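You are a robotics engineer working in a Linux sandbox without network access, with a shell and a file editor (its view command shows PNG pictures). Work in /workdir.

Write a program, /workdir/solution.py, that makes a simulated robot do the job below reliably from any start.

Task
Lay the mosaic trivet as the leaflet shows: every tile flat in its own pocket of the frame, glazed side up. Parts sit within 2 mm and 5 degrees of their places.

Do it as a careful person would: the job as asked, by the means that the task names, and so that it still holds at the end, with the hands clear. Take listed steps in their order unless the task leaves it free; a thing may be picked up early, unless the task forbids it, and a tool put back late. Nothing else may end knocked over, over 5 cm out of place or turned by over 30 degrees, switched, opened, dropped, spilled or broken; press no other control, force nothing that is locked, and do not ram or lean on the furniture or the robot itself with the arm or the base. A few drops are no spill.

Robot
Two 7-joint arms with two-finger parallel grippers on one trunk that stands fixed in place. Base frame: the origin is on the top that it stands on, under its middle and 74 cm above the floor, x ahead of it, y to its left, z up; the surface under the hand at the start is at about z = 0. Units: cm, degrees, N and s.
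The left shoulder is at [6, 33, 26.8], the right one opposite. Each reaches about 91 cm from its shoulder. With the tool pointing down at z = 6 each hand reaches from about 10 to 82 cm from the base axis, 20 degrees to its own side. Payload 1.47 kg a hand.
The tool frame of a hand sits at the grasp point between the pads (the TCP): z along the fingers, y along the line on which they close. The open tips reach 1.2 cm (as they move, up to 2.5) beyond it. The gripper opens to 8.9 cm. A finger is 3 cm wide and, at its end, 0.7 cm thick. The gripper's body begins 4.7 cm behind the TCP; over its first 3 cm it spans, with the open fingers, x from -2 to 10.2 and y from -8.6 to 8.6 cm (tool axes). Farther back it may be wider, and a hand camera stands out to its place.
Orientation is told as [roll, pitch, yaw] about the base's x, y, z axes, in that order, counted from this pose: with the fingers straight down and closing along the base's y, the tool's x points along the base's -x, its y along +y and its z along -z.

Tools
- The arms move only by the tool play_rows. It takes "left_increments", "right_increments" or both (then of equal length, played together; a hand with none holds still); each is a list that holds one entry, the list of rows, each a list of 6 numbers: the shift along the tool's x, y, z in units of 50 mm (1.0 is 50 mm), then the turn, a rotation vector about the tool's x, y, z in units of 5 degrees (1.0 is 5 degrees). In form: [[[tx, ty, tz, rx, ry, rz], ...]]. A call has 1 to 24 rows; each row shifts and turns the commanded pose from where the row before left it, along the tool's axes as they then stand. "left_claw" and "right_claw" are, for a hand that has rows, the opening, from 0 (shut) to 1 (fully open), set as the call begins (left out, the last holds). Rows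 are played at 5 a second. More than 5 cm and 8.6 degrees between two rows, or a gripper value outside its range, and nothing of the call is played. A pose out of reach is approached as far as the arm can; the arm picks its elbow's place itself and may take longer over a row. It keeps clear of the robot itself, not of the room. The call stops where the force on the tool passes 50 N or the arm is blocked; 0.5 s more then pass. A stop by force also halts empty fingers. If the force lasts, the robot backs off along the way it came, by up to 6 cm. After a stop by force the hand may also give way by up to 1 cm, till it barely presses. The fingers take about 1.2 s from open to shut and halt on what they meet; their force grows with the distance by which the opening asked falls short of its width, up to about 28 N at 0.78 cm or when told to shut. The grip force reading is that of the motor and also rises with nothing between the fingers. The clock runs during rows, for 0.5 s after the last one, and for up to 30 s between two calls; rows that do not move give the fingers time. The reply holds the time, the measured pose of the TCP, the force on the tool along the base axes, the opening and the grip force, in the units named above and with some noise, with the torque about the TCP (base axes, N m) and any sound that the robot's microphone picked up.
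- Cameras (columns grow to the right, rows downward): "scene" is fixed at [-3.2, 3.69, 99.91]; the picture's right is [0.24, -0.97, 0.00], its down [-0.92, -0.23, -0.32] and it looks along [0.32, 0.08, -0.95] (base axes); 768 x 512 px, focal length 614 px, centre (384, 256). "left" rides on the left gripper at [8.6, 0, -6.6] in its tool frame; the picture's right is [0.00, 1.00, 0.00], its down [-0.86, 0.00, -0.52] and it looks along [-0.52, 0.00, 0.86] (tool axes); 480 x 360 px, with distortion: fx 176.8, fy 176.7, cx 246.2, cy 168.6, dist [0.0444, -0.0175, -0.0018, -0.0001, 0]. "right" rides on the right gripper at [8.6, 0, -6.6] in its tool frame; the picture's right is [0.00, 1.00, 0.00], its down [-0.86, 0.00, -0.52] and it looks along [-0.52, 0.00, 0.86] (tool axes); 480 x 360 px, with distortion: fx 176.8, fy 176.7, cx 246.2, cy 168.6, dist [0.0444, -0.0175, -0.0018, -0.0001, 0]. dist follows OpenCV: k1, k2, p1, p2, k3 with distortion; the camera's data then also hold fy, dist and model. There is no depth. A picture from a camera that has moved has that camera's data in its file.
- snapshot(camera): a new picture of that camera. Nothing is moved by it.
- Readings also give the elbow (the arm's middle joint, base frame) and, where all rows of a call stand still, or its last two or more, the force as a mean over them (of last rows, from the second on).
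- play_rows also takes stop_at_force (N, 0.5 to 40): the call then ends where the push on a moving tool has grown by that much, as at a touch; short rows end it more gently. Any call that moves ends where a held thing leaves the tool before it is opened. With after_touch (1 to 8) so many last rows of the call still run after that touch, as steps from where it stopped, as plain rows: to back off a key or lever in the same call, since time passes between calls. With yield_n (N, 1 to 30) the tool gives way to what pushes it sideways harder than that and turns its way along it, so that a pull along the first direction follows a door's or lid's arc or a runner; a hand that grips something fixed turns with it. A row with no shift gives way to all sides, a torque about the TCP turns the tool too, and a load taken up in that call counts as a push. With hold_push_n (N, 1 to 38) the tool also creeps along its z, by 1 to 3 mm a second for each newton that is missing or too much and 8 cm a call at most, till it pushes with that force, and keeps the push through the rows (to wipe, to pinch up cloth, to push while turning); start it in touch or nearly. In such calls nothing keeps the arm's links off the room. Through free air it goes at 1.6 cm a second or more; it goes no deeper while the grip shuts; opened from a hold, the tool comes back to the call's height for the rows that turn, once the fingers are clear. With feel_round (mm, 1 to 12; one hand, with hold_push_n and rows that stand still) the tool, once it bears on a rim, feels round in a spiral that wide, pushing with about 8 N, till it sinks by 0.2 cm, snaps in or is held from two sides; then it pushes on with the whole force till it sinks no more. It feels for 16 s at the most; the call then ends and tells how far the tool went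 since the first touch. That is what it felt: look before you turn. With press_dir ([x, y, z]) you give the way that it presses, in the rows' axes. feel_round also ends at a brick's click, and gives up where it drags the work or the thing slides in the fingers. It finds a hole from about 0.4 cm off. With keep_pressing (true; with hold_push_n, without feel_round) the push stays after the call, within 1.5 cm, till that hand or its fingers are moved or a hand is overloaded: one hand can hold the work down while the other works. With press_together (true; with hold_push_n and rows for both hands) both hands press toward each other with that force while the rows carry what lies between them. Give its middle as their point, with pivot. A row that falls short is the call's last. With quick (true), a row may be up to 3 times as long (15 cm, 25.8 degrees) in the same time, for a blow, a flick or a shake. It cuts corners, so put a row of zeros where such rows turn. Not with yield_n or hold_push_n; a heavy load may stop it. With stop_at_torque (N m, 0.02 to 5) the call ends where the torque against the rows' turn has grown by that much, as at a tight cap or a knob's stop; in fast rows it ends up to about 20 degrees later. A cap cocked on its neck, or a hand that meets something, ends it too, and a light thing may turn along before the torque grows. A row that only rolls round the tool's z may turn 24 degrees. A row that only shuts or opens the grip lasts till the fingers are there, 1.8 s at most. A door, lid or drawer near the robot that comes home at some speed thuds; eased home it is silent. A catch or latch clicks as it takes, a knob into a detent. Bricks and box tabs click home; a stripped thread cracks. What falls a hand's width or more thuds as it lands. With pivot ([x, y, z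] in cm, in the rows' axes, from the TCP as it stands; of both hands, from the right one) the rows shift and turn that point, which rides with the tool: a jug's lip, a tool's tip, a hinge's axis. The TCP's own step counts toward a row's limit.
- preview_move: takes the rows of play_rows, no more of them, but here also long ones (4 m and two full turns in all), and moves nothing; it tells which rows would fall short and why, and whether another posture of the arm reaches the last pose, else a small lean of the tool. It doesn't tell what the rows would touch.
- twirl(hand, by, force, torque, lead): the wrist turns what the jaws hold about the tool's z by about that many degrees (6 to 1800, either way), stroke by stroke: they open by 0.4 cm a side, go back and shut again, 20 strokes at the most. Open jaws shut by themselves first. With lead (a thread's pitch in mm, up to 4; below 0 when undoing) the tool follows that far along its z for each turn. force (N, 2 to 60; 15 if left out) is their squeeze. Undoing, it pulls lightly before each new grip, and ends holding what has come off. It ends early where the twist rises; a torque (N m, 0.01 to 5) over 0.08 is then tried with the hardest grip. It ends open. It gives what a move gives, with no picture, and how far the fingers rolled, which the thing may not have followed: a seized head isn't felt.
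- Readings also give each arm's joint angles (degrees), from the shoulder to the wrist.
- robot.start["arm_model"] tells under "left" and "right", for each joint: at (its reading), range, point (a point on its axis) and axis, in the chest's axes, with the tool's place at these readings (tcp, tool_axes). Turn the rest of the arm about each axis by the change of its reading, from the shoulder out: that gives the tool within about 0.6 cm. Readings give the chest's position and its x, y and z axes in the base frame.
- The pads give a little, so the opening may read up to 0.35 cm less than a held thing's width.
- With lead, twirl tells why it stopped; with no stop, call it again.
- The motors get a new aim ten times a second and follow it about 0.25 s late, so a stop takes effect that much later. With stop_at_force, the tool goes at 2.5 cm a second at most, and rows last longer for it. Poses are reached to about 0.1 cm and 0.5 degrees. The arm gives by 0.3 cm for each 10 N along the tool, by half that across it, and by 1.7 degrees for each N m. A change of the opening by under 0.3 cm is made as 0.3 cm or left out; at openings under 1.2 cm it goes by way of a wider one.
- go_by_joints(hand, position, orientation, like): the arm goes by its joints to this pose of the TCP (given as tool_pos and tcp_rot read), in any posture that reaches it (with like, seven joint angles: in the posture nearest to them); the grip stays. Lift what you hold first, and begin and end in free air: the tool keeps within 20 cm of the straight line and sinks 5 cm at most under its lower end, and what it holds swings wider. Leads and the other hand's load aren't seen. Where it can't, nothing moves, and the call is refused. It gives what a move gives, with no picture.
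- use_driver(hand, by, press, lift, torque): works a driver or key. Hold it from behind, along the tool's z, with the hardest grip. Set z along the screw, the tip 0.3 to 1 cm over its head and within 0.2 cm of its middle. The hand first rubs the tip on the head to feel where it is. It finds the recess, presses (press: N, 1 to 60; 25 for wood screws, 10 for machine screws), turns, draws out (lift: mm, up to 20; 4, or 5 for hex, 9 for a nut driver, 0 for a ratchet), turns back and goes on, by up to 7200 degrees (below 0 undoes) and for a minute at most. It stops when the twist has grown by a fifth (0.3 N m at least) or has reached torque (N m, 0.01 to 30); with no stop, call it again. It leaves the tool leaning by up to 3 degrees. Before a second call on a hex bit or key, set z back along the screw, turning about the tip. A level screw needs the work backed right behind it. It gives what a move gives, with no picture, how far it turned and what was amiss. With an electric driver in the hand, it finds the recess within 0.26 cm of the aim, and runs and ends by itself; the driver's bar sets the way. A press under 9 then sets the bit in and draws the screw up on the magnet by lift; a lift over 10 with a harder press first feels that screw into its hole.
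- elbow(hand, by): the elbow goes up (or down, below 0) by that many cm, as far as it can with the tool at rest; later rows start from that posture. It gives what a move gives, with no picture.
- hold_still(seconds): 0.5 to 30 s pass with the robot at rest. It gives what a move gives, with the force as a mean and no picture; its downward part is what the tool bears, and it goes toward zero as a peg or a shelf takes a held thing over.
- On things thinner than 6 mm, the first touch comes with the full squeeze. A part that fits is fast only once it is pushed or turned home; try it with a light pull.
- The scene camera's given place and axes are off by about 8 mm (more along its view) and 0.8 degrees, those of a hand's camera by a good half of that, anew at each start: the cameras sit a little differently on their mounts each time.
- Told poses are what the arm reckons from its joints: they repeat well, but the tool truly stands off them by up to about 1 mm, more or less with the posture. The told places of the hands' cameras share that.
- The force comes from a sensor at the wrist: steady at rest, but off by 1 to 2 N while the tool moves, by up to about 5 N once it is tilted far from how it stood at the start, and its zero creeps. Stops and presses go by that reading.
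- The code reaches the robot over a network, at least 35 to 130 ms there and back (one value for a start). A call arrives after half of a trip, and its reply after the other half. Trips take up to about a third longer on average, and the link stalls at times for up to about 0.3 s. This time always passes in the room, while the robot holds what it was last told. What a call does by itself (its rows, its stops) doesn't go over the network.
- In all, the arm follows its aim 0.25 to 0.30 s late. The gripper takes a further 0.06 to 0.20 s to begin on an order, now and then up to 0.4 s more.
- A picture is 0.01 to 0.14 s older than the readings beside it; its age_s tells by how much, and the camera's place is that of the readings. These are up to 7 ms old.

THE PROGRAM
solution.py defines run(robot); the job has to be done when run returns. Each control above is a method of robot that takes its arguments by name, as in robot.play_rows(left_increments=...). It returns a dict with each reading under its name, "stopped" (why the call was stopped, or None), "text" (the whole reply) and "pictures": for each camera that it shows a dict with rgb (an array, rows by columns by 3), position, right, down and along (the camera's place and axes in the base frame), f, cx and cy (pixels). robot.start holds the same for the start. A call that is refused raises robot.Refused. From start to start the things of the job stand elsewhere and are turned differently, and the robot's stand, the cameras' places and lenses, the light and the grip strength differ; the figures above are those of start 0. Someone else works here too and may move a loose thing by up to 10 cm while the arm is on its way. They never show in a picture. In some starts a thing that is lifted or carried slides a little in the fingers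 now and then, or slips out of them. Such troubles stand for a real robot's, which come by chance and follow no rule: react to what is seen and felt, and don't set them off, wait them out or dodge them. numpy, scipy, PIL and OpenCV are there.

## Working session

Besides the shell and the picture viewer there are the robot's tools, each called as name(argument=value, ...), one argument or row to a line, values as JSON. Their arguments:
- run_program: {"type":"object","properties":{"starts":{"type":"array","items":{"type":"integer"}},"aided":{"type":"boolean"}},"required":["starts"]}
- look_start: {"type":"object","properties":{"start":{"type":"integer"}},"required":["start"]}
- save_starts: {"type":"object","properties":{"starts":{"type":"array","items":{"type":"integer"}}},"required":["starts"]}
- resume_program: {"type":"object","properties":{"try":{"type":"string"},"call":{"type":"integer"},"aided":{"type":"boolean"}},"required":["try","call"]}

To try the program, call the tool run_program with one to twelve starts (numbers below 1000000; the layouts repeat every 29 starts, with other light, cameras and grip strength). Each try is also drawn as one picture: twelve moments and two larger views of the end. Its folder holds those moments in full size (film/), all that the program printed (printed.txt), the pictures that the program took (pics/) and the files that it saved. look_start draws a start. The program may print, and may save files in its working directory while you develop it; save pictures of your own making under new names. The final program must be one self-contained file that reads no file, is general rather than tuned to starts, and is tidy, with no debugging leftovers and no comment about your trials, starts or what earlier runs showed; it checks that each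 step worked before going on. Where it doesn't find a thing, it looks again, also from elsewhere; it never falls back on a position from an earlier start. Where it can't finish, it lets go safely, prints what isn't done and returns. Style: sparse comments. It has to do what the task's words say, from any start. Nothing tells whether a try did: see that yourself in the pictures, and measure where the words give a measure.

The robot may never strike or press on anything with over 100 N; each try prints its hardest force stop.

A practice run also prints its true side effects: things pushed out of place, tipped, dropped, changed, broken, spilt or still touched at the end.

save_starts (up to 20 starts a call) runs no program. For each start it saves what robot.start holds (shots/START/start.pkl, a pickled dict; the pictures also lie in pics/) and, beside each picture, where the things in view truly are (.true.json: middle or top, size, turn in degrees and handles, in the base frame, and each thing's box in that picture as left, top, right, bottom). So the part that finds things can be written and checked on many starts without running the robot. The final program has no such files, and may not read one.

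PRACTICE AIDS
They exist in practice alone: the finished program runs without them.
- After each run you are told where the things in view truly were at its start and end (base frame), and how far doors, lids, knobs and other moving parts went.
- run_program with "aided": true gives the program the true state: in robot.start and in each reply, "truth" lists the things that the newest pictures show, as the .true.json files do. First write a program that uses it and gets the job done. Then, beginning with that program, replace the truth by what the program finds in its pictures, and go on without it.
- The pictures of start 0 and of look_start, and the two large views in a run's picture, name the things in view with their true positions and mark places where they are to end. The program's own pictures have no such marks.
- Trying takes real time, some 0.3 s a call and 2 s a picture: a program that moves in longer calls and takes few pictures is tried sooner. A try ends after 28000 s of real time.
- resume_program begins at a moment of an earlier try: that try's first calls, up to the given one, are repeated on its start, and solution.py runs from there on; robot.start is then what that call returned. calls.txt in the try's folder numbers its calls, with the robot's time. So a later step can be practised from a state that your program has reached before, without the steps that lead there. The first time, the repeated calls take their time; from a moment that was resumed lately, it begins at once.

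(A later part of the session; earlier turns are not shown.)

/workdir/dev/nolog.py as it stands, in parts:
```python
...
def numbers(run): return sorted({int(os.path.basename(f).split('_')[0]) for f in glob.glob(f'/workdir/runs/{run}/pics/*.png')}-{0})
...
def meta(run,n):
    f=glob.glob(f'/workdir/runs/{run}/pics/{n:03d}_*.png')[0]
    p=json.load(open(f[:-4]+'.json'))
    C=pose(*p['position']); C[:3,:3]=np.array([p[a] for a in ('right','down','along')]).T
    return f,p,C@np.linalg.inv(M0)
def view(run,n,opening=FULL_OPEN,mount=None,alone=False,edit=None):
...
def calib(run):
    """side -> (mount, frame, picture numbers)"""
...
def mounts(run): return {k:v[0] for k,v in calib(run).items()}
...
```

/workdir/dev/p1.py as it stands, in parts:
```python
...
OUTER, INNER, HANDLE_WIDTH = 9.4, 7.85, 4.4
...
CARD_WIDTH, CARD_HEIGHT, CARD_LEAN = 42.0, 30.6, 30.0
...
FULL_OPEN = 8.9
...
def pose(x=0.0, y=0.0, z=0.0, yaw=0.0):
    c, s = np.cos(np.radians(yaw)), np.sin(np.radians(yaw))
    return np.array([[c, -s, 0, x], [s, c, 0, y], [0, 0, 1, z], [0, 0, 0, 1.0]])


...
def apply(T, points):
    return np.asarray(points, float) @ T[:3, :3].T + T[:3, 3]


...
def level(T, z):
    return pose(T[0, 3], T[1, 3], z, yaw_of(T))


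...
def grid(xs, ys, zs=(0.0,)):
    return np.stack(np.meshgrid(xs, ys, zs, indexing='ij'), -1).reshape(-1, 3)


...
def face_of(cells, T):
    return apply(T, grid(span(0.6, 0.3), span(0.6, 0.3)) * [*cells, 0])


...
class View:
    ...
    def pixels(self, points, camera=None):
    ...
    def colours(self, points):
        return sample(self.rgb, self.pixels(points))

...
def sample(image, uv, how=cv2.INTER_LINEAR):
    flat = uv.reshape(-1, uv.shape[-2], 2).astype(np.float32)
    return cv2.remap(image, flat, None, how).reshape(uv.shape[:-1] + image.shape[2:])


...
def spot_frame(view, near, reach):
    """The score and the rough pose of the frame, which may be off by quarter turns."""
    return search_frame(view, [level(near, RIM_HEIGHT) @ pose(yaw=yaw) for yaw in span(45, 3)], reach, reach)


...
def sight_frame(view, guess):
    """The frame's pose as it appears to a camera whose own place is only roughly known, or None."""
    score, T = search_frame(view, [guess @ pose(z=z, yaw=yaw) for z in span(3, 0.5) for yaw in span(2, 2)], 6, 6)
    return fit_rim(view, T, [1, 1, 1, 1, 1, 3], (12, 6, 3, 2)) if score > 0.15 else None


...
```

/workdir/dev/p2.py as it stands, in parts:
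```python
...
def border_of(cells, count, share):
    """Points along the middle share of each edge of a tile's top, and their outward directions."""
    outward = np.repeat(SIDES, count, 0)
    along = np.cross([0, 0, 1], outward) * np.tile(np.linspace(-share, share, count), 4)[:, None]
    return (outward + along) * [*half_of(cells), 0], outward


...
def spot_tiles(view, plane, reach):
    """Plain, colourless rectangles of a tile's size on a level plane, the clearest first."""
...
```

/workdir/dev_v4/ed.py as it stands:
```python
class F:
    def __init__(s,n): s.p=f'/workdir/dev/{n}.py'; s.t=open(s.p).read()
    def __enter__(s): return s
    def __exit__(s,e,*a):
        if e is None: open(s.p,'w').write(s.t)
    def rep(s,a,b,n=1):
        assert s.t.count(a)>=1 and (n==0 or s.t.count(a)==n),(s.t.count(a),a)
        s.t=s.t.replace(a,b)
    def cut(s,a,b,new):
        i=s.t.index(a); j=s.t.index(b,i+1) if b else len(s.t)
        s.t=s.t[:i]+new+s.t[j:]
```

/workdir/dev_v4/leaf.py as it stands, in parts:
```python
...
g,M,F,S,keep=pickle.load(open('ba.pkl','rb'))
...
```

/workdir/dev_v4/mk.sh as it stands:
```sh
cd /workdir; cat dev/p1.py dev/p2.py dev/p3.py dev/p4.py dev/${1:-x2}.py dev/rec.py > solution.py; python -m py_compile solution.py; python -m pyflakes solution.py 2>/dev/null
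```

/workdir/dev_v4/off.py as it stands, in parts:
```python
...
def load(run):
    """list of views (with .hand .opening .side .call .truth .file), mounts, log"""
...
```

```bash
cd /workdir/dev && cat > tones4.py <<'EOF'
from nolog import *
D=[]; H=[]
for d in sorted(sum([glob.glob(f'/workdir/runs/{g}_*') for g in sys.argv[2:]],[])):
    run=os.path.basename(d); C=calib(run); m=mounts(run)
    if len(m)<2: print(run,'no mounts'); continue
    tab=grid(OUTER + np.array([0.6, 0.9, 1.2]), (-1.5, -1, 1, 1.5))
    def wood(vs,T): return np.array([sum(sample(v.woody, v.pixels(apply(T@pose(yaw=k), tab))).sum() for v in vs) for k in (0,90,180,270)])
    line=run
    for side,(M,T,ns) in C.items(): line+=' '+str(wood([view(run,n,3.0,m) for n in ns],T).round())
    k=0
    for n in numbers(run):
        z=meta(run,n)[2][2,3]
        if abs(z-24)<.3 and k<6:
            first=n==numbers(run)[0]
            v=view(run,n,FULL_OPEN,None if first else m,alone=first); s,T=spot_frame(v,pose(*(v.hand@pose(6))[:2,3]),24); T=sight_frame(v,T)
            line+=' | %.2f %s'%(s,None if T is None else wood([v],T).round()); k+=2
        if abs(z-20)<.3 and sum(d[0].startswith(run) for d in D)<45:
            v=view(run,n,FULL_OPEN,m)
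            for t in spot_tiles(v,level(v.hand@pose(3),1.4),17):
                border,outward=border_of(t.cells,5,1)
                g=np.percentile(v.colours(apply(t.pose,border+outward-[0,0,1])),65,axis=0); f=np.median(v.colours(face_of(t.cells,t.pose)),0)
                if g.argmax(): D.append((f'{run}:{n}',t.shade,t.tone,f,g,t.score))
    print(line,flush=True)
pickle.dump(D,open(sys.argv[1],'wb'))
EOF
(OMP_NUM_THREADS=1 timeout 570 python tones4.py /tmp/t1.pkl 033 022 021 > /tmp/a.txt 2>&1 &  OMP_NUM_THREADS=1 timeout 570 python tones4.py /tmp/t2.pkl 030 020 018 > /tmp/b.txt 2>&1; wait); cat /tmp/a.txt /tmp/b.txt | sed 's/\. / /g;s/\.\]/]/g;s/  */ /g' | cut -c1-125
python - <<'EOF'
import pickle,numpy as np
D=[d for f in ('tones','t1','t2') for d in pickle.load(open(f'/tmp/{f}.pkl','rb')) if d[2]]
print(len(D))
for e in (.5,.6,.7,.8):
    T={sh:sorted((round(float(d[3].mean()/255**(1-e)/d[4].max()**e),2),d[0],int(d[3].mean()),int(d[4].max())) for d in D if d[1]==sh and d[5]>1.5) for sh in ('black','grey','white')}
    print(e,T['black'][-1],T['grey'][:2],'\n   ',T['grey'][-3:],'\n   ',T['white'][:4])
EOF
```

```text
021_start42 [ 21 -25 -24 -22] [ 17 -22 -19 -18] | 0.81 [ 4 -5 -5 -5] | 0.79 [ 4 -5 -5 -5] | 0.79 [ 4 -5 -5 -5]
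021_start43 [ 16 -24 -23 -22] [ 12 -22 -19 -17] | 0.77 [ 5 -5 -5 -5] | 0.74 [ 2 -5 -5 -5] | 0.74 [ 3 -5 -5 -5]
021_start44 [ 19 -26 -23 -22] [ 15 -19 -14 -12] | 0.80 [ 4 -5 -5 -5] | 0.83 [ 4 -5 -5 -5] | 0.81 [ 4 -5 -5 -5]
021_start45 [ 24 -26 -24 -25] [ 16 -20 -19 -17] | 0.74 [ 4 -5 -5 -5] | 0.78 [ 4 -5 -5 -5] | 0.79 [ 4 -5 -5 -5]
021_start46 no mounts
021_start47 [ 23 -25 -23 -22] [ 16 -19 -18 -17] | 0.84 [ 6 -5 -5 -5] | 0.81 [ 4 -5 -4 -5] | 0.82 [ 5 -5 -5 -5]
022_start100 [ 18 -23 -24 -22] [ 13 -21 -19 -17] | 0.76 [ 3 -5 -5 -5] | 0.72 [ 3 -5 -5 -5] | 0.73 [ 3 -5 -5 -5]
022_start101 [ 21 -23 -23 -22] [ 17 -22 -19 -17] | 0.86 [ 7 -5 -5 -5] | 0.79 [ 5 -5 -4 -5]
022_start102 no mounts
022_start103 [ 15 -25 -24 -22] [ 13 -22 -19 -17] | 0.71 [ 2 -5 -5 -5] | 0.69 [ 3 -5 -5 -5]
022_start104 [ 21 -24 -24 -22] [ 16 -21 -19 -17] | 0.81 [ 5 -5 -5 -5] | 0.77 [ 6 -5 -5 -5]
022_start105 [ 20 -26 -23 -21] [ 16 -24 -18 -17] | 0.80 [ 5 -5 -5 -5] | 0.77 [ 4 -5 -4 -5] | 0.77 [ 4 -5 -4 -5]
022_start106 [ 21 -25 -24 -22] [ 18 -18 -19 -17] | 0.79 [ 6 -5 -5 -5] | 0.81 [ 5 -5 -5 -5] | 0.73 [ 5 -5 -5 -5]
022_start107 [ 13 -25 -24 -22] [ 8 -22 -19 -17] | 0.69 [ 2 -5 -5 -5]
022_start108 [ 23 -24 -24 -21] [ 18 -21 -19 -17] | 0.80 [ 6 -5 -5 -5]
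022_start109 [ 20 -24 -24 -22] [ 15 -22 -19 -17] | 0.83 [ 6 -5 -5 -5]
033_start119 [ 23 -26 -20 -31] [ 24 -22 -22 -19] | 0.76 [ 4 -5 -5 -5] | 0.81 [ 5 -5 -5 -5] | 0.77 [ 6 -5 -5 -5]
033_start120 no mounts
033_start121 [ 26 -29 -26 -28] [ 21 -25 -22 -22] | 0.77 [ 5 -5 -5 -5] | 0.76 [ 5 -5 -5 -5]
033_start122 [ 25 -28 -26 -28] [ 17 -26 -22 -22] | 0.75 [ 4 -5 -5 -5] | 0.75 [ 3 -5 -5 -5]
033_start123 no mounts
033_start124 no mounts
033_start125 no mounts
033_start126 [ 29 -28 -26 -26] [ 20 -22 -17 -17] | 0.80 [ 5 -5 -5 -5]
033_start127 [ 26 -30 -26 -26] [ 24 -26 -22 -22] | 0.75 [ 5 -5 -5 -5] | 0.79 [ 6 -5 -5 -5]
033_start128 [ 25 -30 -26 -26] [ 23 -28 -21 -22] | 0.82 [ 6 -5 -5 -5] | 0.78 [ 4 -5 -5 -5]
033_start129 [ 28 -29 -26 -28] [ 22 -27 -22 -23] | 0.85 [ 5 -5 -5 -5] | 0.77 [ 5 -5 -5 -5]
018_start12 [ 25 -26 -24 -23] [ 17 -19 -19 -17] | 0.86 [ 6 -5 -4 -5] | 0.77 [ 4 -5 -5 -5] | 0.78 [ 4 -5 -5 -5]
018_start14 [ 18 -26 -24 -22] [ 12 -20 -19 -17] | 0.81 [ 5 -5 -5 -5] | 0.73 [ 2 -5 -5 -5] | 0.73 [ 2 -5 -5 -5]
018_start18 [ 14 -25 -24 -22] [ 12 -24 -19 -18] | 0.74 [ 3 -5 -5 -5] | 0.67 [ 1 -5 -5 -5] | 0.66 [ 1 -5 -5 -5]
018_start2 [ 17 -24 -24 -22] [ 16 -20 -19 -18] | 0.76 [ 3 -5 -5 -5] | 0.76 [ 3 -5 -5 -5] | 0.77 [ 3 -5 -5 -5]
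018_start21 [ 18 -24 -24 -22] [ 15 -23 -19 -17] | 0.77 [ 4 -5 -5 -5] | 0.77 [ 4 -5 -5 -5] | 0.76 [ 4 -5 -5 -5]
018_start28 [ 14 -25 -24 -23] [ 10 -21 -19 -17] | 0.68 [ 3 -5 -5 -5] | 0.72 [ 2 -5 -5 -5] | 0.75 [ 3 -5 -5 -5]
018_start3 [ 21 -23 -24 -22] [ 16 -21 -19 -17] | 0.73 [ 5 -5 -5 -5] | 0.82 [ 5 -5 -5 -5] | 0.78 [ 5 -5 -5 -5]
018_start4 [ 22 -20 -24 -22] [ 18 -22 -19 -18] | 0.75 [ 5 -5 -5 -5] | 0.83 [ 5 -5 -5 -5] | 0.79 [ 5 -5 -5 -5]
020_start18 [ 14 -25 -24 -22] [ 10 -23 -19 -18] | 0.73 [ 3 -5 -5 -5] | 0.66 [ 1 -5 -5 -5] | 0.67 [ 1 -5 -5 -5]
020_start3 [ 21 -23 -24 -22] [ 16 -21 -19 -17] | 0.73 [ 5 -5 -5 -5] | 0.82 [ 5 -5 -5 -5] | 0.83 [ 5 -5 -5 -5]
020_start36 [ 18 -24 -24 -23] [ 15 -22 -19 -17] | 0.68 [ 4 -5 -5 -5] | 0.81 [ 4 -5 -5 -5] | 0.81 [ 4 -5 -5 -5]
020_start37 [ 21 -25 -24 -22] [ 16 -22 -19 -17] | 0.81 [ 5 -5 -5 -5] | 0.79 [ 6 -5 -5 -5] | 0.79 [ 4 -5 -5 -5]
020_start38 no mounts
020_start39 no mounts
020_start4 [ 22 -20 -24 -22] [ 18 -22 -19 -17] | 0.74 [ 5 -5 -5 -5] | 0.84 [ 6 -5 -5 -5] | 0.82 [ 6 -5 -5 -5]
020_start41 [ 19 -25 -24 -22] [ 13 -21 -19 -17] | 0.80 [ 5 -5 -5 -5] | 0.77 [ 3 -5 -5 -5] | 0.77 [ 3 -5 -5 -5]
030_start110 [ 20 -26 -22 -22] [ 17 -22 -17 -17] | 0.80 [ 6 -5 -5 -5]
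030_start111 [ 18 -24 -24 -22] [ 13 -22 -19 -20] | 0.73 [ 3 -5 -5 -5] | 0.78 [ 4 -5 -5 -5] | 0.75 [ 3 -5 -5 -5]
030_start112 [ 15 -25 -24 -24] [ 14 -23 -19 -17] | 0.63 [ 3 -5 -5 -5] | 0.73 [ 4 -5 -5 -5] | 0.69 [ 4 -5 -5 -5]
030_start113 [ 15 -24 -24 -22] [ 11 -17 -14 -12] | 0.73 [ 3 -5 -5 -5] | 0.76 [ 5 -5 -5 -5]
030_start114 [ 21 -24 -24 -23] [ 16 -22 -19 -17] | 0.79 [ 4 -5 -5 -5]
030_start115 [ 18 -25 -24 -22] [ 19 -23 -19 -17] | 0.75 [ 5 -5 -5 -5] | 0.82 [ 5 -5 -5 -5]
030_start116 [ 16 -25 -24 -22] [ 11 -18 -19 -17] | 0.74 [ 3 -5 -5 -5]
030_start117 [ 23 -25 -24 -23] [ 15 -21 -19 -17] | 0.79 [ 4 -5 -5 -5]
030_start118 [ 23 -25 -24 -22] [ 19 -22 -19 -17] | 0.85 [ 6 -5 -5 -5]
030_start119 [ 21 -23 -24 -22] [ 15 -16 -19 -17] | 0.75 [ 4 -5 -5 -5] | 0.79 [ 4 -5 -5 -5] | 0.79 [ 4 -5 -5 -5]
2815
0.5 (0.3, '022_start107:64', 69, 215) [(0.56, '1057r', 80, 80), (0.58, '030_start118:244', 85, 84)] 
    [(0.97, '1058l', 219, 200), (1.0, '030_start118:244', 159, 100), (1.01, '1058l', 226, 197)] 
    [(1.04, '030_start119:129', 189, 131), (1.06, '021_start45:75', 193, 132), (1.06, '030_start118:64', 177, 110), (1.06, '033_start119:121', 191, 127)]
0.6 (0.3, '022_start107:64', 69, 215) [(0.63, '1057r', 80, 80), (0.65, '030_start118:244', 85, 84)] 
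    [(1.0, '018_start3:232', 138, 92), (1.04, '1058l', 226, 197), (1.1, '030_start118:244', 159, 100)] 
    [(1.08, '022_start107:64', 254, 222), (1.1, '022_start107:64', 255, 217), (1.11, '030_start119:129', 189, 131), (1.12, '020_start18:73', 254, 209)]
0.7 (0.31, '022_start107:64', 69, 215) [(0.71, '1000r', 100, 108), (0.71, '1057r', 80, 80)] 
    [(1.06, '1058l', 226, 197), (1.11, '018_start3:232', 138, 92), (1.2, '030_start118:244', 159, 100)] 
    [(1.1, '022_start107:64', 254, 222), (1.12, '022_start107:64', 255, 217), (1.15, '020_start18:73', 254, 207), (1.15, '020_start18:73', 254, 209)]
0.8 (0.32, '020_start18:75', 62, 184) [(0.77, '1050r', 111, 125), (0.78, '1000r', 100, 108)] 
    [(1.09, '1058l', 226, 197), (1.23, '018_start3:232', 138, 92), (1.32, '030_start118:244', 159, 100)] 
    [(1.11, '022_start107:64', 254, 222), (1.13, '022_start107:64', 255, 217), (1.17, '020_start18:73', 254, 209), (1.18, '018_start18:68', 254, 206)]
```

```bash
cd /workdir/dev && cat > tones5.py <<'EOF'
import pickle,numpy as np,cv2
D=[d for f in ('tones','t1','t2') for d in pickle.load(open(f'/tmp/{f}.pkl','rb')) if d[2]]
ims=[]
for ch in (1,2):
    im=np.full((810,720,3),255,np.uint8)
    for k in range(0,810,150): cv2.line(im,(k,0),(k,810),(220,220,220)); cv2.line(im,(0,810-k),(780,810-k),(220,220,220))
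    for tag,sh,t,f,g,s in D:
        if g.argmax()==ch: cv2.circle(im,(int(g.max()*3),810-int(f.mean()*3)),3,dict(black=(0,0,0),grey=(0,160,0),white=(0,0,255))[sh],-1 if ':' in tag else 1)
    g=np.arange(0,240.); cv2.polylines(im,[np.c_[g*3,810-3*1.01*np.sqrt(255*g)].astype(np.int32)],False,(255,0,0))
    ims.append(im)
cv2.imwrite('/workdir/v/a.png',np.hstack(ims))
EOF
python tones5.py
```

```text
(no output)
```

View /workdir/v/a.png

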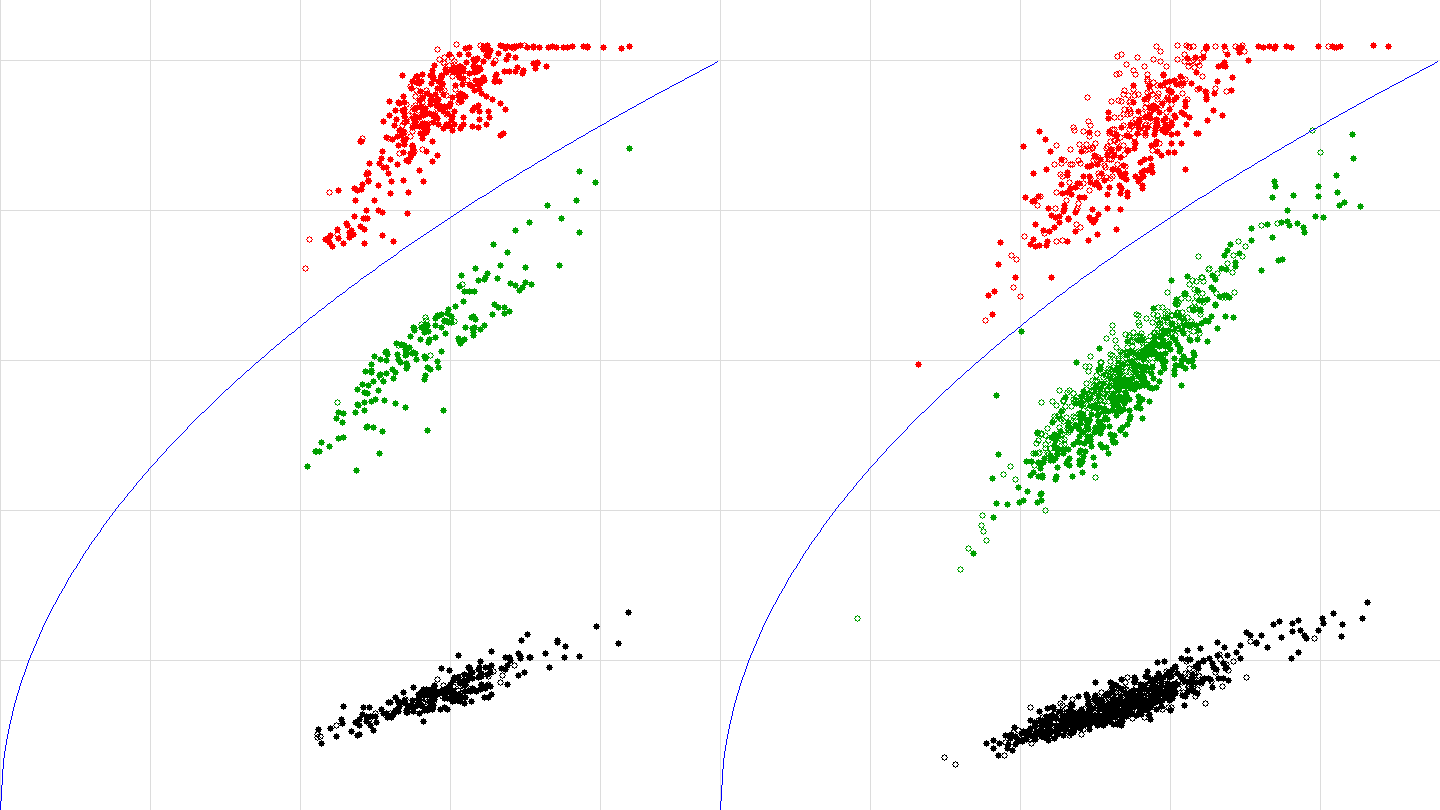

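```bash
cd /workdir/dev && python - <<'EOF'
from ed import F
with F('p2') as f:
    f.rep("np.sqrt(255 * ground + 1)","np.interp(ground, *WHITE_FROM)")
    f.rep("(0.5, 1.01)","(0.45, 1)")
with F('p1') as f:
    f.rep("CARD_WIDTH, CARD_HEIGHT, CARD_LEAN =","WHITE_FROM = ([0, 100, 160, 200, 240], [1, 138, 203, 238, 250])\nCARD_WIDTH, CARD_HEIGHT, CARD_LEAN =")
EOF
cat ev.sh; cat bench.py | head -40; cat leaf.py | head -40; cd .. && bash dev/mk.sh
```

```text
# ev.sh RUN [n] : capitalised events, compact
grep -E '^\[[0-9]+\] [A-Z]' /workdir/runs/$1/trace.txt | grep -v PLAN | sed -E 's/([0-9]\.[0-9])[0-9]{2}/\1/g; s/ +/ /g; s/Setback: (the )?/!/; s/ 0\. -?0\. / /; s/\[ /[/g; s/, /,/g' | grep -v 'on purpose' | cut -c1-62 | head -${2:-200} | tail -n +${3:-1} | tr '\n' ';'; echo
import sys,time; sys.path.insert(0,'/workdir/dev')
from off import *
exec(open('/workdir/dev/p4.py').read())
cv2.setNumThreads(1)
def cases():
    return sum([pickle.load(open(f,'rb')) for f in sorted(glob.glob('/workdir/dev/cases_*.pkl'))],[])
def setup(c):
    j=Job.__new__(Job); j.frame=c['frame']; j.trays=c['trays']; j.tiles=[Tile(a,T) for a,T in c['tiles']]; j.pockets=[Pocket(*p) for p in c['pockets']]
    j.leaflet=j.frame@pose(17)
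    vs=[]
    for d in c['views']:
        v=View.__new__(View); v.__dict__.update(d); v.rgb=v.rgb.astype(np.float32); v.seen=v.seen.astype(np.float32); vs.append(v)
    return j,vs
if __name__=='__main__':
    C=cases(); ims=[]
    for c in C:
        a=c['true']
        if a and (a['tilt']>0 or abs(a['centre'][2]-0.9)>0.1) and (len(sys.argv)<2 or c['tag'].startswith(sys.argv[1])):
            j,vs=setup(c)
            im=np.hstack([crop(v,pose(*a['centre']),half=40,k=2,gamma=0.8) for v in vs[:2]])
            cv2.putText(im,c['tag']+' t%d'%a['tilt'],(2,12),0,0.45,(0,255,255)); ims.append(im)
    ims+=[ims[0]*0]*(-len(ims)%4)
    cv2.imwrite('v/a.png',np.vstack([np.hstack(ims[i:i+4]) for i in range(0,len(ims),4)]))
from v0 import *
g,M,F,S,keep=pickle.load(open('ba.pkl','rb'))
log=pickle.load(open('../runs/005_start2/log.pkl','rb'))
V=[View(r['pictures'][c],M[0]) for t,c,r in log if t=='leaf']
def ray(v,uv):
    p=v.pic;K=np.array([[p['f'],0,p['cx']-.5],[0,p.get('fy',p['f']),p['cy']-.5],[0,0,1]])
    n=cv2.undistortPoints(np.array(uv,float).reshape(-1,1,2),K,p.get('dist',np.zeros(5))).reshape(-1,2)
    d=np.c_[n,np.ones(len(n))]@v.A.T; return d/np.linalg.norm(d,axis=1)[:,None]
def tri(vs,uvs):
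    A=np.zeros((3,3));b=np.zeros(3)
    for v,uv in zip(vs,uvs):
        d=ray(v,uv)[0];Q=np.eye(3)-np.outer(d,d);A+=Q;b+=Q@v.o
    P=np.linalg.solve(A,b);return P,max(np.linalg.norm(v.px(P)-uv) for v,uv in zip(vs,uvs))
sift=cv2.SIFT_create()
k=[sift.detectAndCompute(cv2.cvtColor(v.pic['rgb'],cv2.COLOR_RGB2GRAY),None) for v in V]
ms=[m for m,n in cv2.BFMatcher().knnMatch(k[0][1],k[1][1],k=2) if m.distance<.8*n.distance]
T=[tri(V,[np.array(k[0][0][m.queryIdx].pt)-.25,np.array(k[1][0][m.trainIdx].pt)-.25]) for m in ms]
P=np.array([p for p,e in T if e<.7 and p[2]>1 and 45<p[0]<65]);print(len(P))
for it in range(3):
    c=np.linalg.lstsq(np.c_[np.ones(len(P)),P[:,1]-20,P[:,2]],P[:,0],rcond=None)[0];e=np.c_[np.ones(len(P)),P[:,1]-20,P[:,2]]@c-P[:,0];P=P[abs(e)<2*e.std()]
print(c,e.std(),np.degrees(np.arctan(c[1:])))
o=np.array([c[0],20,0]);a=-np.array([c[1],1,0]);a/=np.linalg.norm(a);n=np.array([1,-c[1],-c[2]]);n/=np.linalg.norm(n);b=np.cross(a,n);b*=np.sign(b[2])
u,w=np.meshgrid(np.arange(-25,25,.05),np.arange(32,-3,-.05))
Q=o+u[...,None]*a+w[...,None]*b
cv2.imwrite('../v/a.png',np.vstack([v.at(v.px(Q)) for v in V])[:,:,::-1].clip(0,255).astype('u1'))
sv=[View(pickle.load(open(f'../shots/{i}/start.pkl','rb'))['pictures']['scene']) for i in (0,2,16)]
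print(tri(sv,[[427,400],[296,391],[213,391]]))
```

run_program(
  starts=[119,120,1058,1082,1028,23,1001,1098],
)

```text
start 119: the program ran to its end; ended at 2172 s after 845 calls; force stops 0; side effects: none; picture: runs/039_start119/film.png
truly, at the start (base frame, cm): trivet frame middle [36.0, 20.0, 1.1], turned -90.0 degrees; large black tile middle [42.7, 53.7, 0.9], turned -4.0 degrees; large white tile middle [43.1, 0.6, 0.9], turned -92.0 degrees; large grey tile middle [27.3, 38.3, 0.9], turned -88.0 degrees; large black tile middle [28.5, -10.8, 0.9], turned -11.0 degrees; oblong white tile middle [42.7, 38.3, 0.9], turned -84.0 degrees; oblong black tile middle [44.5, -15.4, 0.9], turned 94.0 degrees; oblong white tile middle [32.4, 45.8, 0.9], turned 110.0 degrees; oblong black tile middle [40.4, -5.9, 0.9], turned -10.0 degrees; oblong white tile middle [27.3, 53.7, 0.9], turned -94.0 degrees; oblong grey tile middle [27.8, 2.4, 0.9], turned -13.0 degrees; small grey tile middle [40.5, 46.4, 0.9], turned -170.0 degrees; small grey tile middle [36.4, -12.1, 0.9], turned 9.0 degrees; small white tile middle [33.6, 56.6, 0.9], turned 98.0 degrees; small grey tile middle [35.5, 1.5, 0.9], turned -103.0 degrees; small black tile middle [35.0, 38.3, 0.9], turned -86.0 degrees
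truly, at the end (base frame, cm): trivet frame middle [36.0, 20.0, 1.1], turned -90.0 degrees; large black tile middle [39.7, 25.2, 2.0], turned 0.0 degrees; large white tile middle [37.1, 14.8, 2.0], turned -90.0 degrees; large grey tile middle [31.9, 22.6, 2.0], turned -90.0 degrees; large black tile middle [29.3, 14.8, 2.0], turned 0.0 degrees; oblong white tile middle [34.5, 26.6, 2.0], turned 0.0 degrees; oblong black tile middle [41.0, 17.4, 2.0], turned -90.0 degrees; oblong white tile middle [29.3, 18.8, 2.0], turned -180.0 degrees; oblong black tile middle [35.8, 20.0, 2.0], turned -90.0 degrees; oblong white tile middle [39.7, 21.3, 2.0], turned -180.0 degrees; oblong grey tile middle [28.0, 25.2, 2.0], turned 90.0 degrees; small grey tile middle [38.4, 18.8, 2.0], turned -180.0 degrees; small grey tile middle [33.2, 13.5, 2.0], turned 0.0 degrees; small white tile middle [35.8, 23.9, 2.0], turned -180.0 degrees; small grey tile middle [41.0, 13.5, 2.0], turned -89.0 degrees; small black tile middle [33.2, 16.1, 2.0], turned -90.0 degrees
[843] The mosaic is laid.

start 120: the program ran to its end; ended at 1188 s after 480 calls; force stops 0; side effects: none; picture: runs/039_start120/film.png
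truly, at the start (base frame, cm): trivet frame middle [31.0, 20.0, 1.1], turned -90.0 degrees; large black tile middle [38.5, 55.1, 0.9], turned 121.0 degrees; large white tile middle [37.8, 0.0, 0.9], turned -85.0 degrees; large grey tile middle [22.3, 38.3, 0.9], turned -88.0 degrees; large black tile middle [22.5, -15.4, 0.9], turned 7.0 degrees; oblong white tile middle [37.7, 38.3, 0.9], turned -84.0 degrees; oblong black tile middle [39.6, -16.9, 0.9], turned 80.0 degrees; oblong white tile middle [30.0, 46.0, 0.9], turned -3.0 degrees; oblong black tile middle [27.8, -12.1, 0.9], turned -86.0 degrees; oblong white tile middle [24.8, 51.3, 0.9], turned -159.0 degrees; oblong grey tile middle [22.4, 0.0, 0.9], turned -7.0 degrees; small grey tile middle [35.9, 47.2, 0.9], turned 109.0 degrees; small grey tile middle [40.7, -7.7, 0.9], turned -123.0 degrees; small white tile middle [24.8, 57.4, 0.9], turned 146.0 degrees; small grey tile middle [30.1, 0.0, 0.9], turned -96.0 degrees; small black tile middle [30.0, 38.3, 0.9], turned -86.0 degrees
truly, at the end (base frame, cm): trivet frame middle [31.0, 20.0, 1.1], turned -90.0 degrees; large black tile middle [24.3, 14.8, 2.0], turned 180.0 degrees; large white tile middle [32.1, 14.8, 2.0], turned -90.0 degrees; large grey tile middle [26.9, 22.6, 2.0], turned 0.0 degrees; large black tile middle [34.7, 25.3, 2.0], turned -90.0 degrees; oblong white tile middle [34.7, 21.4, 2.0], turned 0.0 degrees; oblong black tile middle [30.8, 20.1, 2.0], turned -90.0 degrees; oblong white tile middle [24.3, 18.7, 2.0], turned 0.0 degrees; oblong black tile middle [36.0, 17.4, 2.0], turned -90.0 degrees; oblong white tile middle [29.5, 26.6, 2.0], turned -180.0 degrees; oblong grey tile middle [23.0, 25.2, 2.0], turned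 -90.0 degrees; small grey tile middle [33.4, 18.7, 2.0], turned 90.0 degrees; small grey tile middle [28.2, 18.7, 2.0], turned -90.0 degrees; small white tile middle [23.0, 21.3, 2.0], turned -180.0 degrees; small grey tile middle [28.2, 13.6, 2.0], turned -90.0 degrees; small black tile middle [25.6, 26.5, 2.0], turned -90.0 degrees
[477] The mosaic is laid.

start 1058: the program ran to its end; ended at 426 s after 251 calls; force stops 0; side effects: none; picture: runs/039_start1058/film.png
truly, at the start (base frame, cm): trivet frame middle [31.0, 5.0, 1.1], turned -90.0 degrees; large black tile middle [37.7, 38.7, 0.9], turned -4.0 degrees; large white tile middle [38.6, -13.2, 0.9], turned -87.0 degrees; large grey tile middle [22.3, 23.3, 0.9], turned -88.0 degrees; large black tile middle [22.8, -28.1, 0.9], turned 5.0 degrees; oblong white tile middle [37.7, 23.3, 0.9], turned -84.0 degrees; oblong black tile middle [38.2, -28.5, 0.9], turned -98.0 degrees; oblong white tile middle [31.4, 28.3, 0.9], turned -169.0 degrees; oblong black tile middle [33.5, -22.3, 0.9], turned 19.0 degrees; oblong white tile middle [22.1, 40.8, 0.9], turned 62.0 degrees; oblong grey tile middle [23.2, -12.7, 0.9], turned -9.0 degrees; small grey tile middle [37.7, 31.0, 0.9], turned -83.0 degrees; small grey tile middle [40.4, -19.0, 0.9], turned 106.0 degrees; small white tile middle [30.0, 38.7, 0.9], turned -5.0 degrees; small grey tile middle [30.9, -12.9, 0.9], turned -98.0 degrees; small black tile middle [30.0, 23.3, 0.9], turned -86.0 degrees
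truly, at the end (base frame, cm): trivet frame middle [31.0, 5.0, 1.1], turned -90.0 degrees; large black tile middle [37.7, 38.7, 0.9], turned -4.0 degrees; large white tile middle [38.6, -13.2, 0.9], turned -87.0 degrees; large grey tile middle [22.3, 23.3, 0.9], turned -88.0 degrees; oblong white tile middle [37.7, 23.3, 0.9], turned -84.0 degrees; oblong black tile middle [38.2, -28.5, 0.9], turned -98.0 degrees; oblong white tile middle [31.4, 28.3, 0.9], turned -169.0 degrees; oblong black tile middle [33.5, -22.3, 0.9], turned 19.0 degrees; oblong white tile middle [22.1, 40.8, 0.9], turned 62.0 degrees; oblong grey tile middle [23.2, -12.7, 0.9], turned -9.0 degrees; small grey tile middle [37.7, 31.0, 0.9], turned -83.0 degrees; small grey tile middle [40.4, -19.0, 0.9], turned 106.0 degrees; small white tile middle [30.0, 38.7, 0.9], turned -5.0 degrees; small grey tile middle [30.9, -12.9, 0.9], turned -98.0 degrees; small black tile middle [30.0, 23.3, 0.9], turned -86.0 degrees; small grey tile middle [30.5, -28.3, 0.9], turned -6.0 degrees
[248] Not done: the views of the frame disagree. Tiles still to lay: all.

start 1082: the program ran to its end; ended at 1344 s after 520 calls; force stops 0; side effects: none; picture: runs/039_start1082/film.png
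truly, at the start (base frame, cm): trivet frame middle [31.0, 15.0, 1.1], turned -90.0 degrees; large black tile middle [38.0, 46.1, 0.9], turned 153.0 degrees; large white tile middle [37.7, -3.3, 0.9], turned -86.0 degrees; large grey tile middle [22.3, 33.3, 0.9], turned -88.0 degrees; large black tile middle [23.2, -18.8, 0.9], turned 61.0 degrees; oblong white tile middle [37.7, 33.3, 0.9], turned -84.0 degrees; oblong black tile middle [37.6, -21.0, 0.9], turned 175.0 degrees; oblong white tile middle [30.0, 41.0, 0.9], turned -3.0 degrees; oblong black tile middle [30.0, -11.0, 0.9], turned -96.0 degrees; oblong white tile middle [21.8, 45.9, 0.9], turned 31.0 degrees; oblong grey tile middle [22.3, -3.3, 0.9], turned -7.0 degrees; small grey tile middle [36.1, 38.3, 0.9], turned 177.0 degrees; small grey tile middle [41.1, -12.0, 0.9], turned -71.0 degrees; small white tile middle [31.6, 46.9, 0.9], turned -33.0 degrees; small grey tile middle [30.0, -3.3, 0.9], turned -97.0 degrees; small black tile middle [30.0, 33.3, 0.9], turned -86.0 degrees
truly, at the end (base frame, cm): trivet frame middle [31.0, 15.0, 1.1], turned -90.0 degrees; large black tile middle [24.3, 9.8, 2.0], turned 180.0 degrees; large white tile middle [32.1, 9.8, 2.0], turned 180.0 degrees; large grey tile middle [26.9, 17.6, 2.0], turned -90.0 degrees; large black tile middle [34.7, 20.2, 2.0], turned 180.0 degrees; oblong white tile middle [34.7, 16.3, 2.0], turned 0.0 degrees; oblong black tile middle [36.0, 12.4, 2.0], turned 89.0 degrees; oblong white tile middle [24.3, 13.7, 2.0], turned 0.0 degrees; oblong black tile middle [30.8, 15.1, 2.0], turned -90.0 degrees; oblong white tile middle [29.5, 21.5, 2.0], turned 0.0 degrees; oblong grey tile middle [23.0, 20.2, 2.0], turned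 90.0 degrees; small grey tile middle [33.4, 13.7, 2.0], turned -180.0 degrees; small grey tile middle [28.2, 8.5, 2.0], turned 0.0 degrees; small white tile middle [30.8, 18.9, 2.0], turned 0.0 degrees; small grey tile middle [36.0, 8.5, 2.0], turned -90.0 degrees; small black tile middle [28.2, 11.2, 2.0], turned 180.0 degrees
[517] The mosaic is laid.

start 1028: the program ran to its end; ended at 1282 s after 516 calls; force stops 0; side effects: none; picture: runs/039_start1028/film.png
truly, at the start (base frame, cm): trivet frame middle [31.0, 15.0, 1.1], turned -90.0 degrees; large black tile middle [35.7, 50.0, 0.9], turned -40.0 degrees; large white tile middle [38.6, -2.7, 0.9], turned -87.0 degrees; large grey tile middle [22.3, 33.3, 0.9], turned -88.0 degrees; large black tile middle [22.3, -18.7, 0.9], turned 114.0 degrees; oblong white tile middle [37.7, 33.3, 0.9], turned -84.0 degrees; oblong black tile middle [36.2, -16.7, 0.9], turned -62.0 degrees; oblong white tile middle [27.6, 43.3, 0.9], turned -13.0 degrees; oblong black tile middle [30.7, -10.2, 0.9], turned -98.0 degrees; oblong white tile middle [22.3, 48.7, 0.9], turned -94.0 degrees; oblong grey tile middle [23.3, -2.3, 0.9], turned -8.0 degrees; small grey tile middle [35.5, 40.5, 0.9], turned 11.0 degrees; small grey tile middle [36.3, -9.5, 0.9], turned -165.0 degrees; small white tile middle [28.2, 51.6, 0.9], turned 50.0 degrees; small grey tile middle [30.9, -2.5, 0.9], turned -98.0 degrees; small black tile middle [30.0, 33.3, 0.9], turned -86.0 degrees
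truly, at the end (base frame, cm): trivet frame middle [31.0, 15.0, 1.1], turned -90.0 degrees; large black tile middle [34.7, 20.2, 2.0], turned 0.0 degrees; large white tile middle [32.1, 9.8, 2.0], turned -90.0 degrees; large grey tile middle [26.9, 17.6, 2.0], turned -90.0 degrees; large black tile middle [24.3, 9.8, 2.0], turned 0.0 degrees; oblong white tile middle [34.7, 16.3, 2.0], turned -180.0 degrees; oblong black tile middle [36.0, 12.4, 2.0], turned -90.0 degrees; oblong white tile middle [24.3, 13.7, 2.0], turned 0.0 degrees; oblong black tile middle [30.8, 15.0, 2.0], turned -91.0 degrees; oblong white tile middle [29.5, 21.5, 2.0], turned 180.0 degrees; oblong grey tile middle [23.0, 20.2, 2.0], turned -90.0 degrees; small grey tile middle [33.4, 13.7, 2.0], turned 0.0 degrees; small grey tile middle [28.2, 8.6, 2.0], turned -90.0 degrees; small white tile middle [23.0, 16.3, 2.0], turned 89.0 degrees; small grey tile middle [28.2, 13.7, 2.0], turned -90.0 degrees; small black tile middle [28.2, 11.1, 2.0], turned -90.0 degrees
[513] The mosaic is laid.

start 23: the program ran to its end; ended at 1300 s after 505 calls; force stops 0; side effects: none; picture: runs/039_start23/film.png
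truly, at the start (base frame, cm): trivet frame middle [31.0, 10.0, 1.1], turned -90.0 degrees; large black tile middle [37.8, 45.4, 0.9], turned -20.0 degrees; large white tile middle [37.7, -8.3, 0.9], turned -86.0 degrees; large grey tile middle [22.3, 28.3, 0.9], turned -88.0 degrees; large black tile middle [22.3, -23.7, 0.9], turned 7.0 degrees; oblong white tile middle [37.7, 28.3, 0.9], turned -84.0 degrees; oblong black tile middle [27.5, -13.1, 0.9], turned 10.0 degrees; oblong white tile middle [31.0, 34.9, 0.9], turned 86.0 degrees; oblong black tile middle [30.3, -23.5, 0.9], turned -95.0 degrees; oblong white tile middle [20.5, 44.3, 0.9], turned 136.0 degrees; oblong grey tile middle [22.3, -8.3, 0.9], turned -7.0 degrees; small grey tile middle [40.8, 38.8, 0.9], turned 45.0 degrees; small grey tile middle [37.6, -21.0, 0.9], turned 23.0 degrees; small white tile middle [27.7, 44.3, 0.9], turned 50.0 degrees; small grey tile middle [30.0, -8.3, 0.9], turned -97.0 degrees; small black tile middle [30.0, 28.3, 0.9], turned -86.0 degrees
truly, at the end (base frame, cm): trivet frame middle [31.0, 10.0, 1.1], turned -90.0 degrees; large black tile middle [24.3, 4.8, 2.0], turned -90.0 degrees; large white tile middle [32.1, 4.8, 2.0], turned 0.0 degrees; large grey tile middle [26.9, 12.6, 2.0], turned 0.0 degrees; large black tile middle [34.7, 15.2, 2.0], turned -90.0 degrees; oblong white tile middle [34.7, 11.3, 2.0], turned 0.0 degrees; oblong black tile middle [30.8, 10.1, 2.0], turned 90.0 degrees; oblong white tile middle [29.5, 16.5, 2.0], turned 0.0 degrees; oblong black tile middle [36.0, 7.4, 2.0], turned -90.0 degrees; oblong white tile middle [24.3, 8.7, 2.0], turned 180.0 degrees; oblong grey tile middle [23.0, 15.2, 2.0], turned -90.0 degrees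; small grey tile middle [36.0, 3.5, 2.0], turned 0.0 degrees; small grey tile middle [33.4, 8.8, 2.0], turned 90.0 degrees; small white tile middle [30.8, 13.9, 2.0], turned 90.0 degrees; small grey tile middle [28.2, 8.7, 2.0], turned -90.0 degrees; small black tile middle [25.6, 16.5, 2.0], turned -90.0 degrees
[502] The mosaic is laid.

start 1001: the program ran to its end; ended at 1964 s after 744 calls; force stops 0; side effects: none; picture: runs/039_start1001/film.png
truly, at the start (base frame, cm): trivet frame middle [31.0, 15.0, 1.1], turned -90.0 degrees; large black tile middle [37.7, 48.7, 0.9], turned -4.0 degrees; large white tile middle [37.9, -3.9, 0.9], turned -90.0 degrees; large grey tile middle [22.3, 33.3, 0.9], turned -88.0 degrees; large black tile middle [21.7, -19.7, 0.9], turned 146.0 degrees; oblong white tile middle [37.7, 33.3, 0.9], turned -84.0 degrees; oblong black tile middle [34.9, -16.1, 0.9], turned 17.0 degrees; oblong white tile middle [30.0, 41.0, 0.9], turned -3.0 degrees; oblong black tile middle [29.5, -10.9, 0.9], turned -101.0 degrees; oblong white tile middle [22.3, 48.7, 0.9], turned -94.0 degrees; oblong grey tile middle [22.5, -2.6, 0.9], turned -12.0 degrees; small grey tile middle [37.7, 41.0, 0.9], turned -83.0 degrees; small grey tile middle [28.9, -18.3, 0.9], turned -100.0 degrees; small white tile middle [30.0, 48.7, 0.9], turned -5.0 degrees; small grey tile middle [30.2, -3.2, 0.9], turned -101.0 degrees; small black tile middle [30.0, 33.3, 0.9], turned -86.0 degrees
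truly, at the end (base frame, cm): trivet frame middle [26.1, 14.1, 1.1], turned -92.0 degrees; large black tile middle [19.2, 9.1, 2.0], turned -2.0 degrees; large white tile middle [26.9, 8.9, 2.0], turned -92.0 degrees; large grey tile middle [22.1, 16.9, 2.0], turned -92.0 degrees; large black tile middle [29.9, 19.2, 2.0], turned 88.0 degrees; oblong white tile middle [24.8, 20.7, 2.0], turned -2.0 degrees; oblong black tile middle [30.9, 11.4, 2.0], turned 88.0 degrees; oblong white tile middle [19.3, 13.1, 2.0], turned -2.0 degrees; oblong black tile middle [25.8, 14.2, 2.0], turned -91.0 degrees; oblong white tile middle [29.8, 15.2, 2.0], turned 178.0 degrees; oblong grey tile middle [18.3, 19.7, 2.0], turned 88.0 degrees; small grey tile middle [28.4, 12.8, 2.0], turned -92.0 degrees; small grey tile middle [23.2, 12.9, 2.0], turned 178.0 degrees; small white tile middle [26.0, 18.0, 2.0], turned -3.0 degrees; small grey tile middle [30.8, 7.4, 2.0], turned -92.0 degrees; small black tile middle [21.0, 20.9, 2.0], turned -92.0 degrees
[741] The mosaic is laid.

start 1098: the program ran to its end; ended at 1270 s after 514 calls; force stops 0; side effects: none; picture: runs/039_start1098/film.png
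truly, at the start (base frame, cm): trivet frame middle [31.0, 20.0, 1.1], turned -90.0 degrees; large black tile middle [37.7, 53.7, 0.9], turned -4.0 degrees; large white tile middle [38.0, -0.2, 0.9], turned -89.0 degrees; large grey tile middle [22.3, 38.3, 0.9], turned -88.0 degrees; large black tile middle [21.9, -16.4, 0.9], turned 66.0 degrees; oblong white tile middle [37.7, 38.3, 0.9], turned -84.0 degrees; oblong black tile middle [37.9, -13.6, 0.9], turned 51.0 degrees; oblong white tile middle [32.4, 49.6, 0.9], turned -92.0 degrees; oblong black tile middle [29.9, -7.5, 0.9], turned -100.0 degrees; oblong white tile middle [21.7, 55.9, 0.9], turned -129.0 degrees; oblong grey tile middle [22.7, 0.6, 0.9], turned -10.0 degrees; small grey tile middle [37.7, 46.0, 0.9], turned -83.0 degrees; small grey tile middle [38.2, -6.5, 0.9], turned -157.0 degrees; small white tile middle [26.8, 56.7, 0.9], turned 88.0 degrees; small grey tile middle [30.4, 0.2, 0.9], turned -100.0 degrees; small black tile middle [30.0, 38.3, 0.9], turned -86.0 degrees
truly, at the end (base frame, cm): trivet frame middle [30.4, 20.8, 1.1], turned -90.0 degrees; large black tile middle [23.7, 15.6, 2.0], turned 0.0 degrees; large white tile middle [31.5, 15.6, 2.0], turned -91.0 degrees; large grey tile middle [26.3, 23.4, 2.0], turned -1.0 degrees; large black tile middle [34.1, 26.0, 2.0], turned 90.0 degrees; oblong white tile middle [23.7, 19.6, 2.0], turned 0.0 degrees; oblong black tile middle [35.4, 18.1, 2.0], turned 90.0 degrees; oblong white tile middle [28.9, 27.3, 2.0], turned 0.0 degrees; oblong black tile middle [30.2, 20.8, 2.0], turned -90.0 degrees; oblong white tile middle [34.1, 22.1, 2.0], turned 179.0 degrees; oblong grey tile middle [22.5, 26.0, 2.0], turned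 90.0 degrees; small grey tile middle [32.8, 19.5, 2.0], turned -90.0 degrees; small grey tile middle [27.6, 14.3, 2.0], turned -91.0 degrees; small white tile middle [30.2, 24.7, 2.0], turned 180.0 degrees; small grey tile middle [27.6, 19.5, 2.0], turned -90.0 degrees; small black tile middle [27.6, 16.9, 2.0], turned -90.0 degrees
[511] The mosaic is laid.
```

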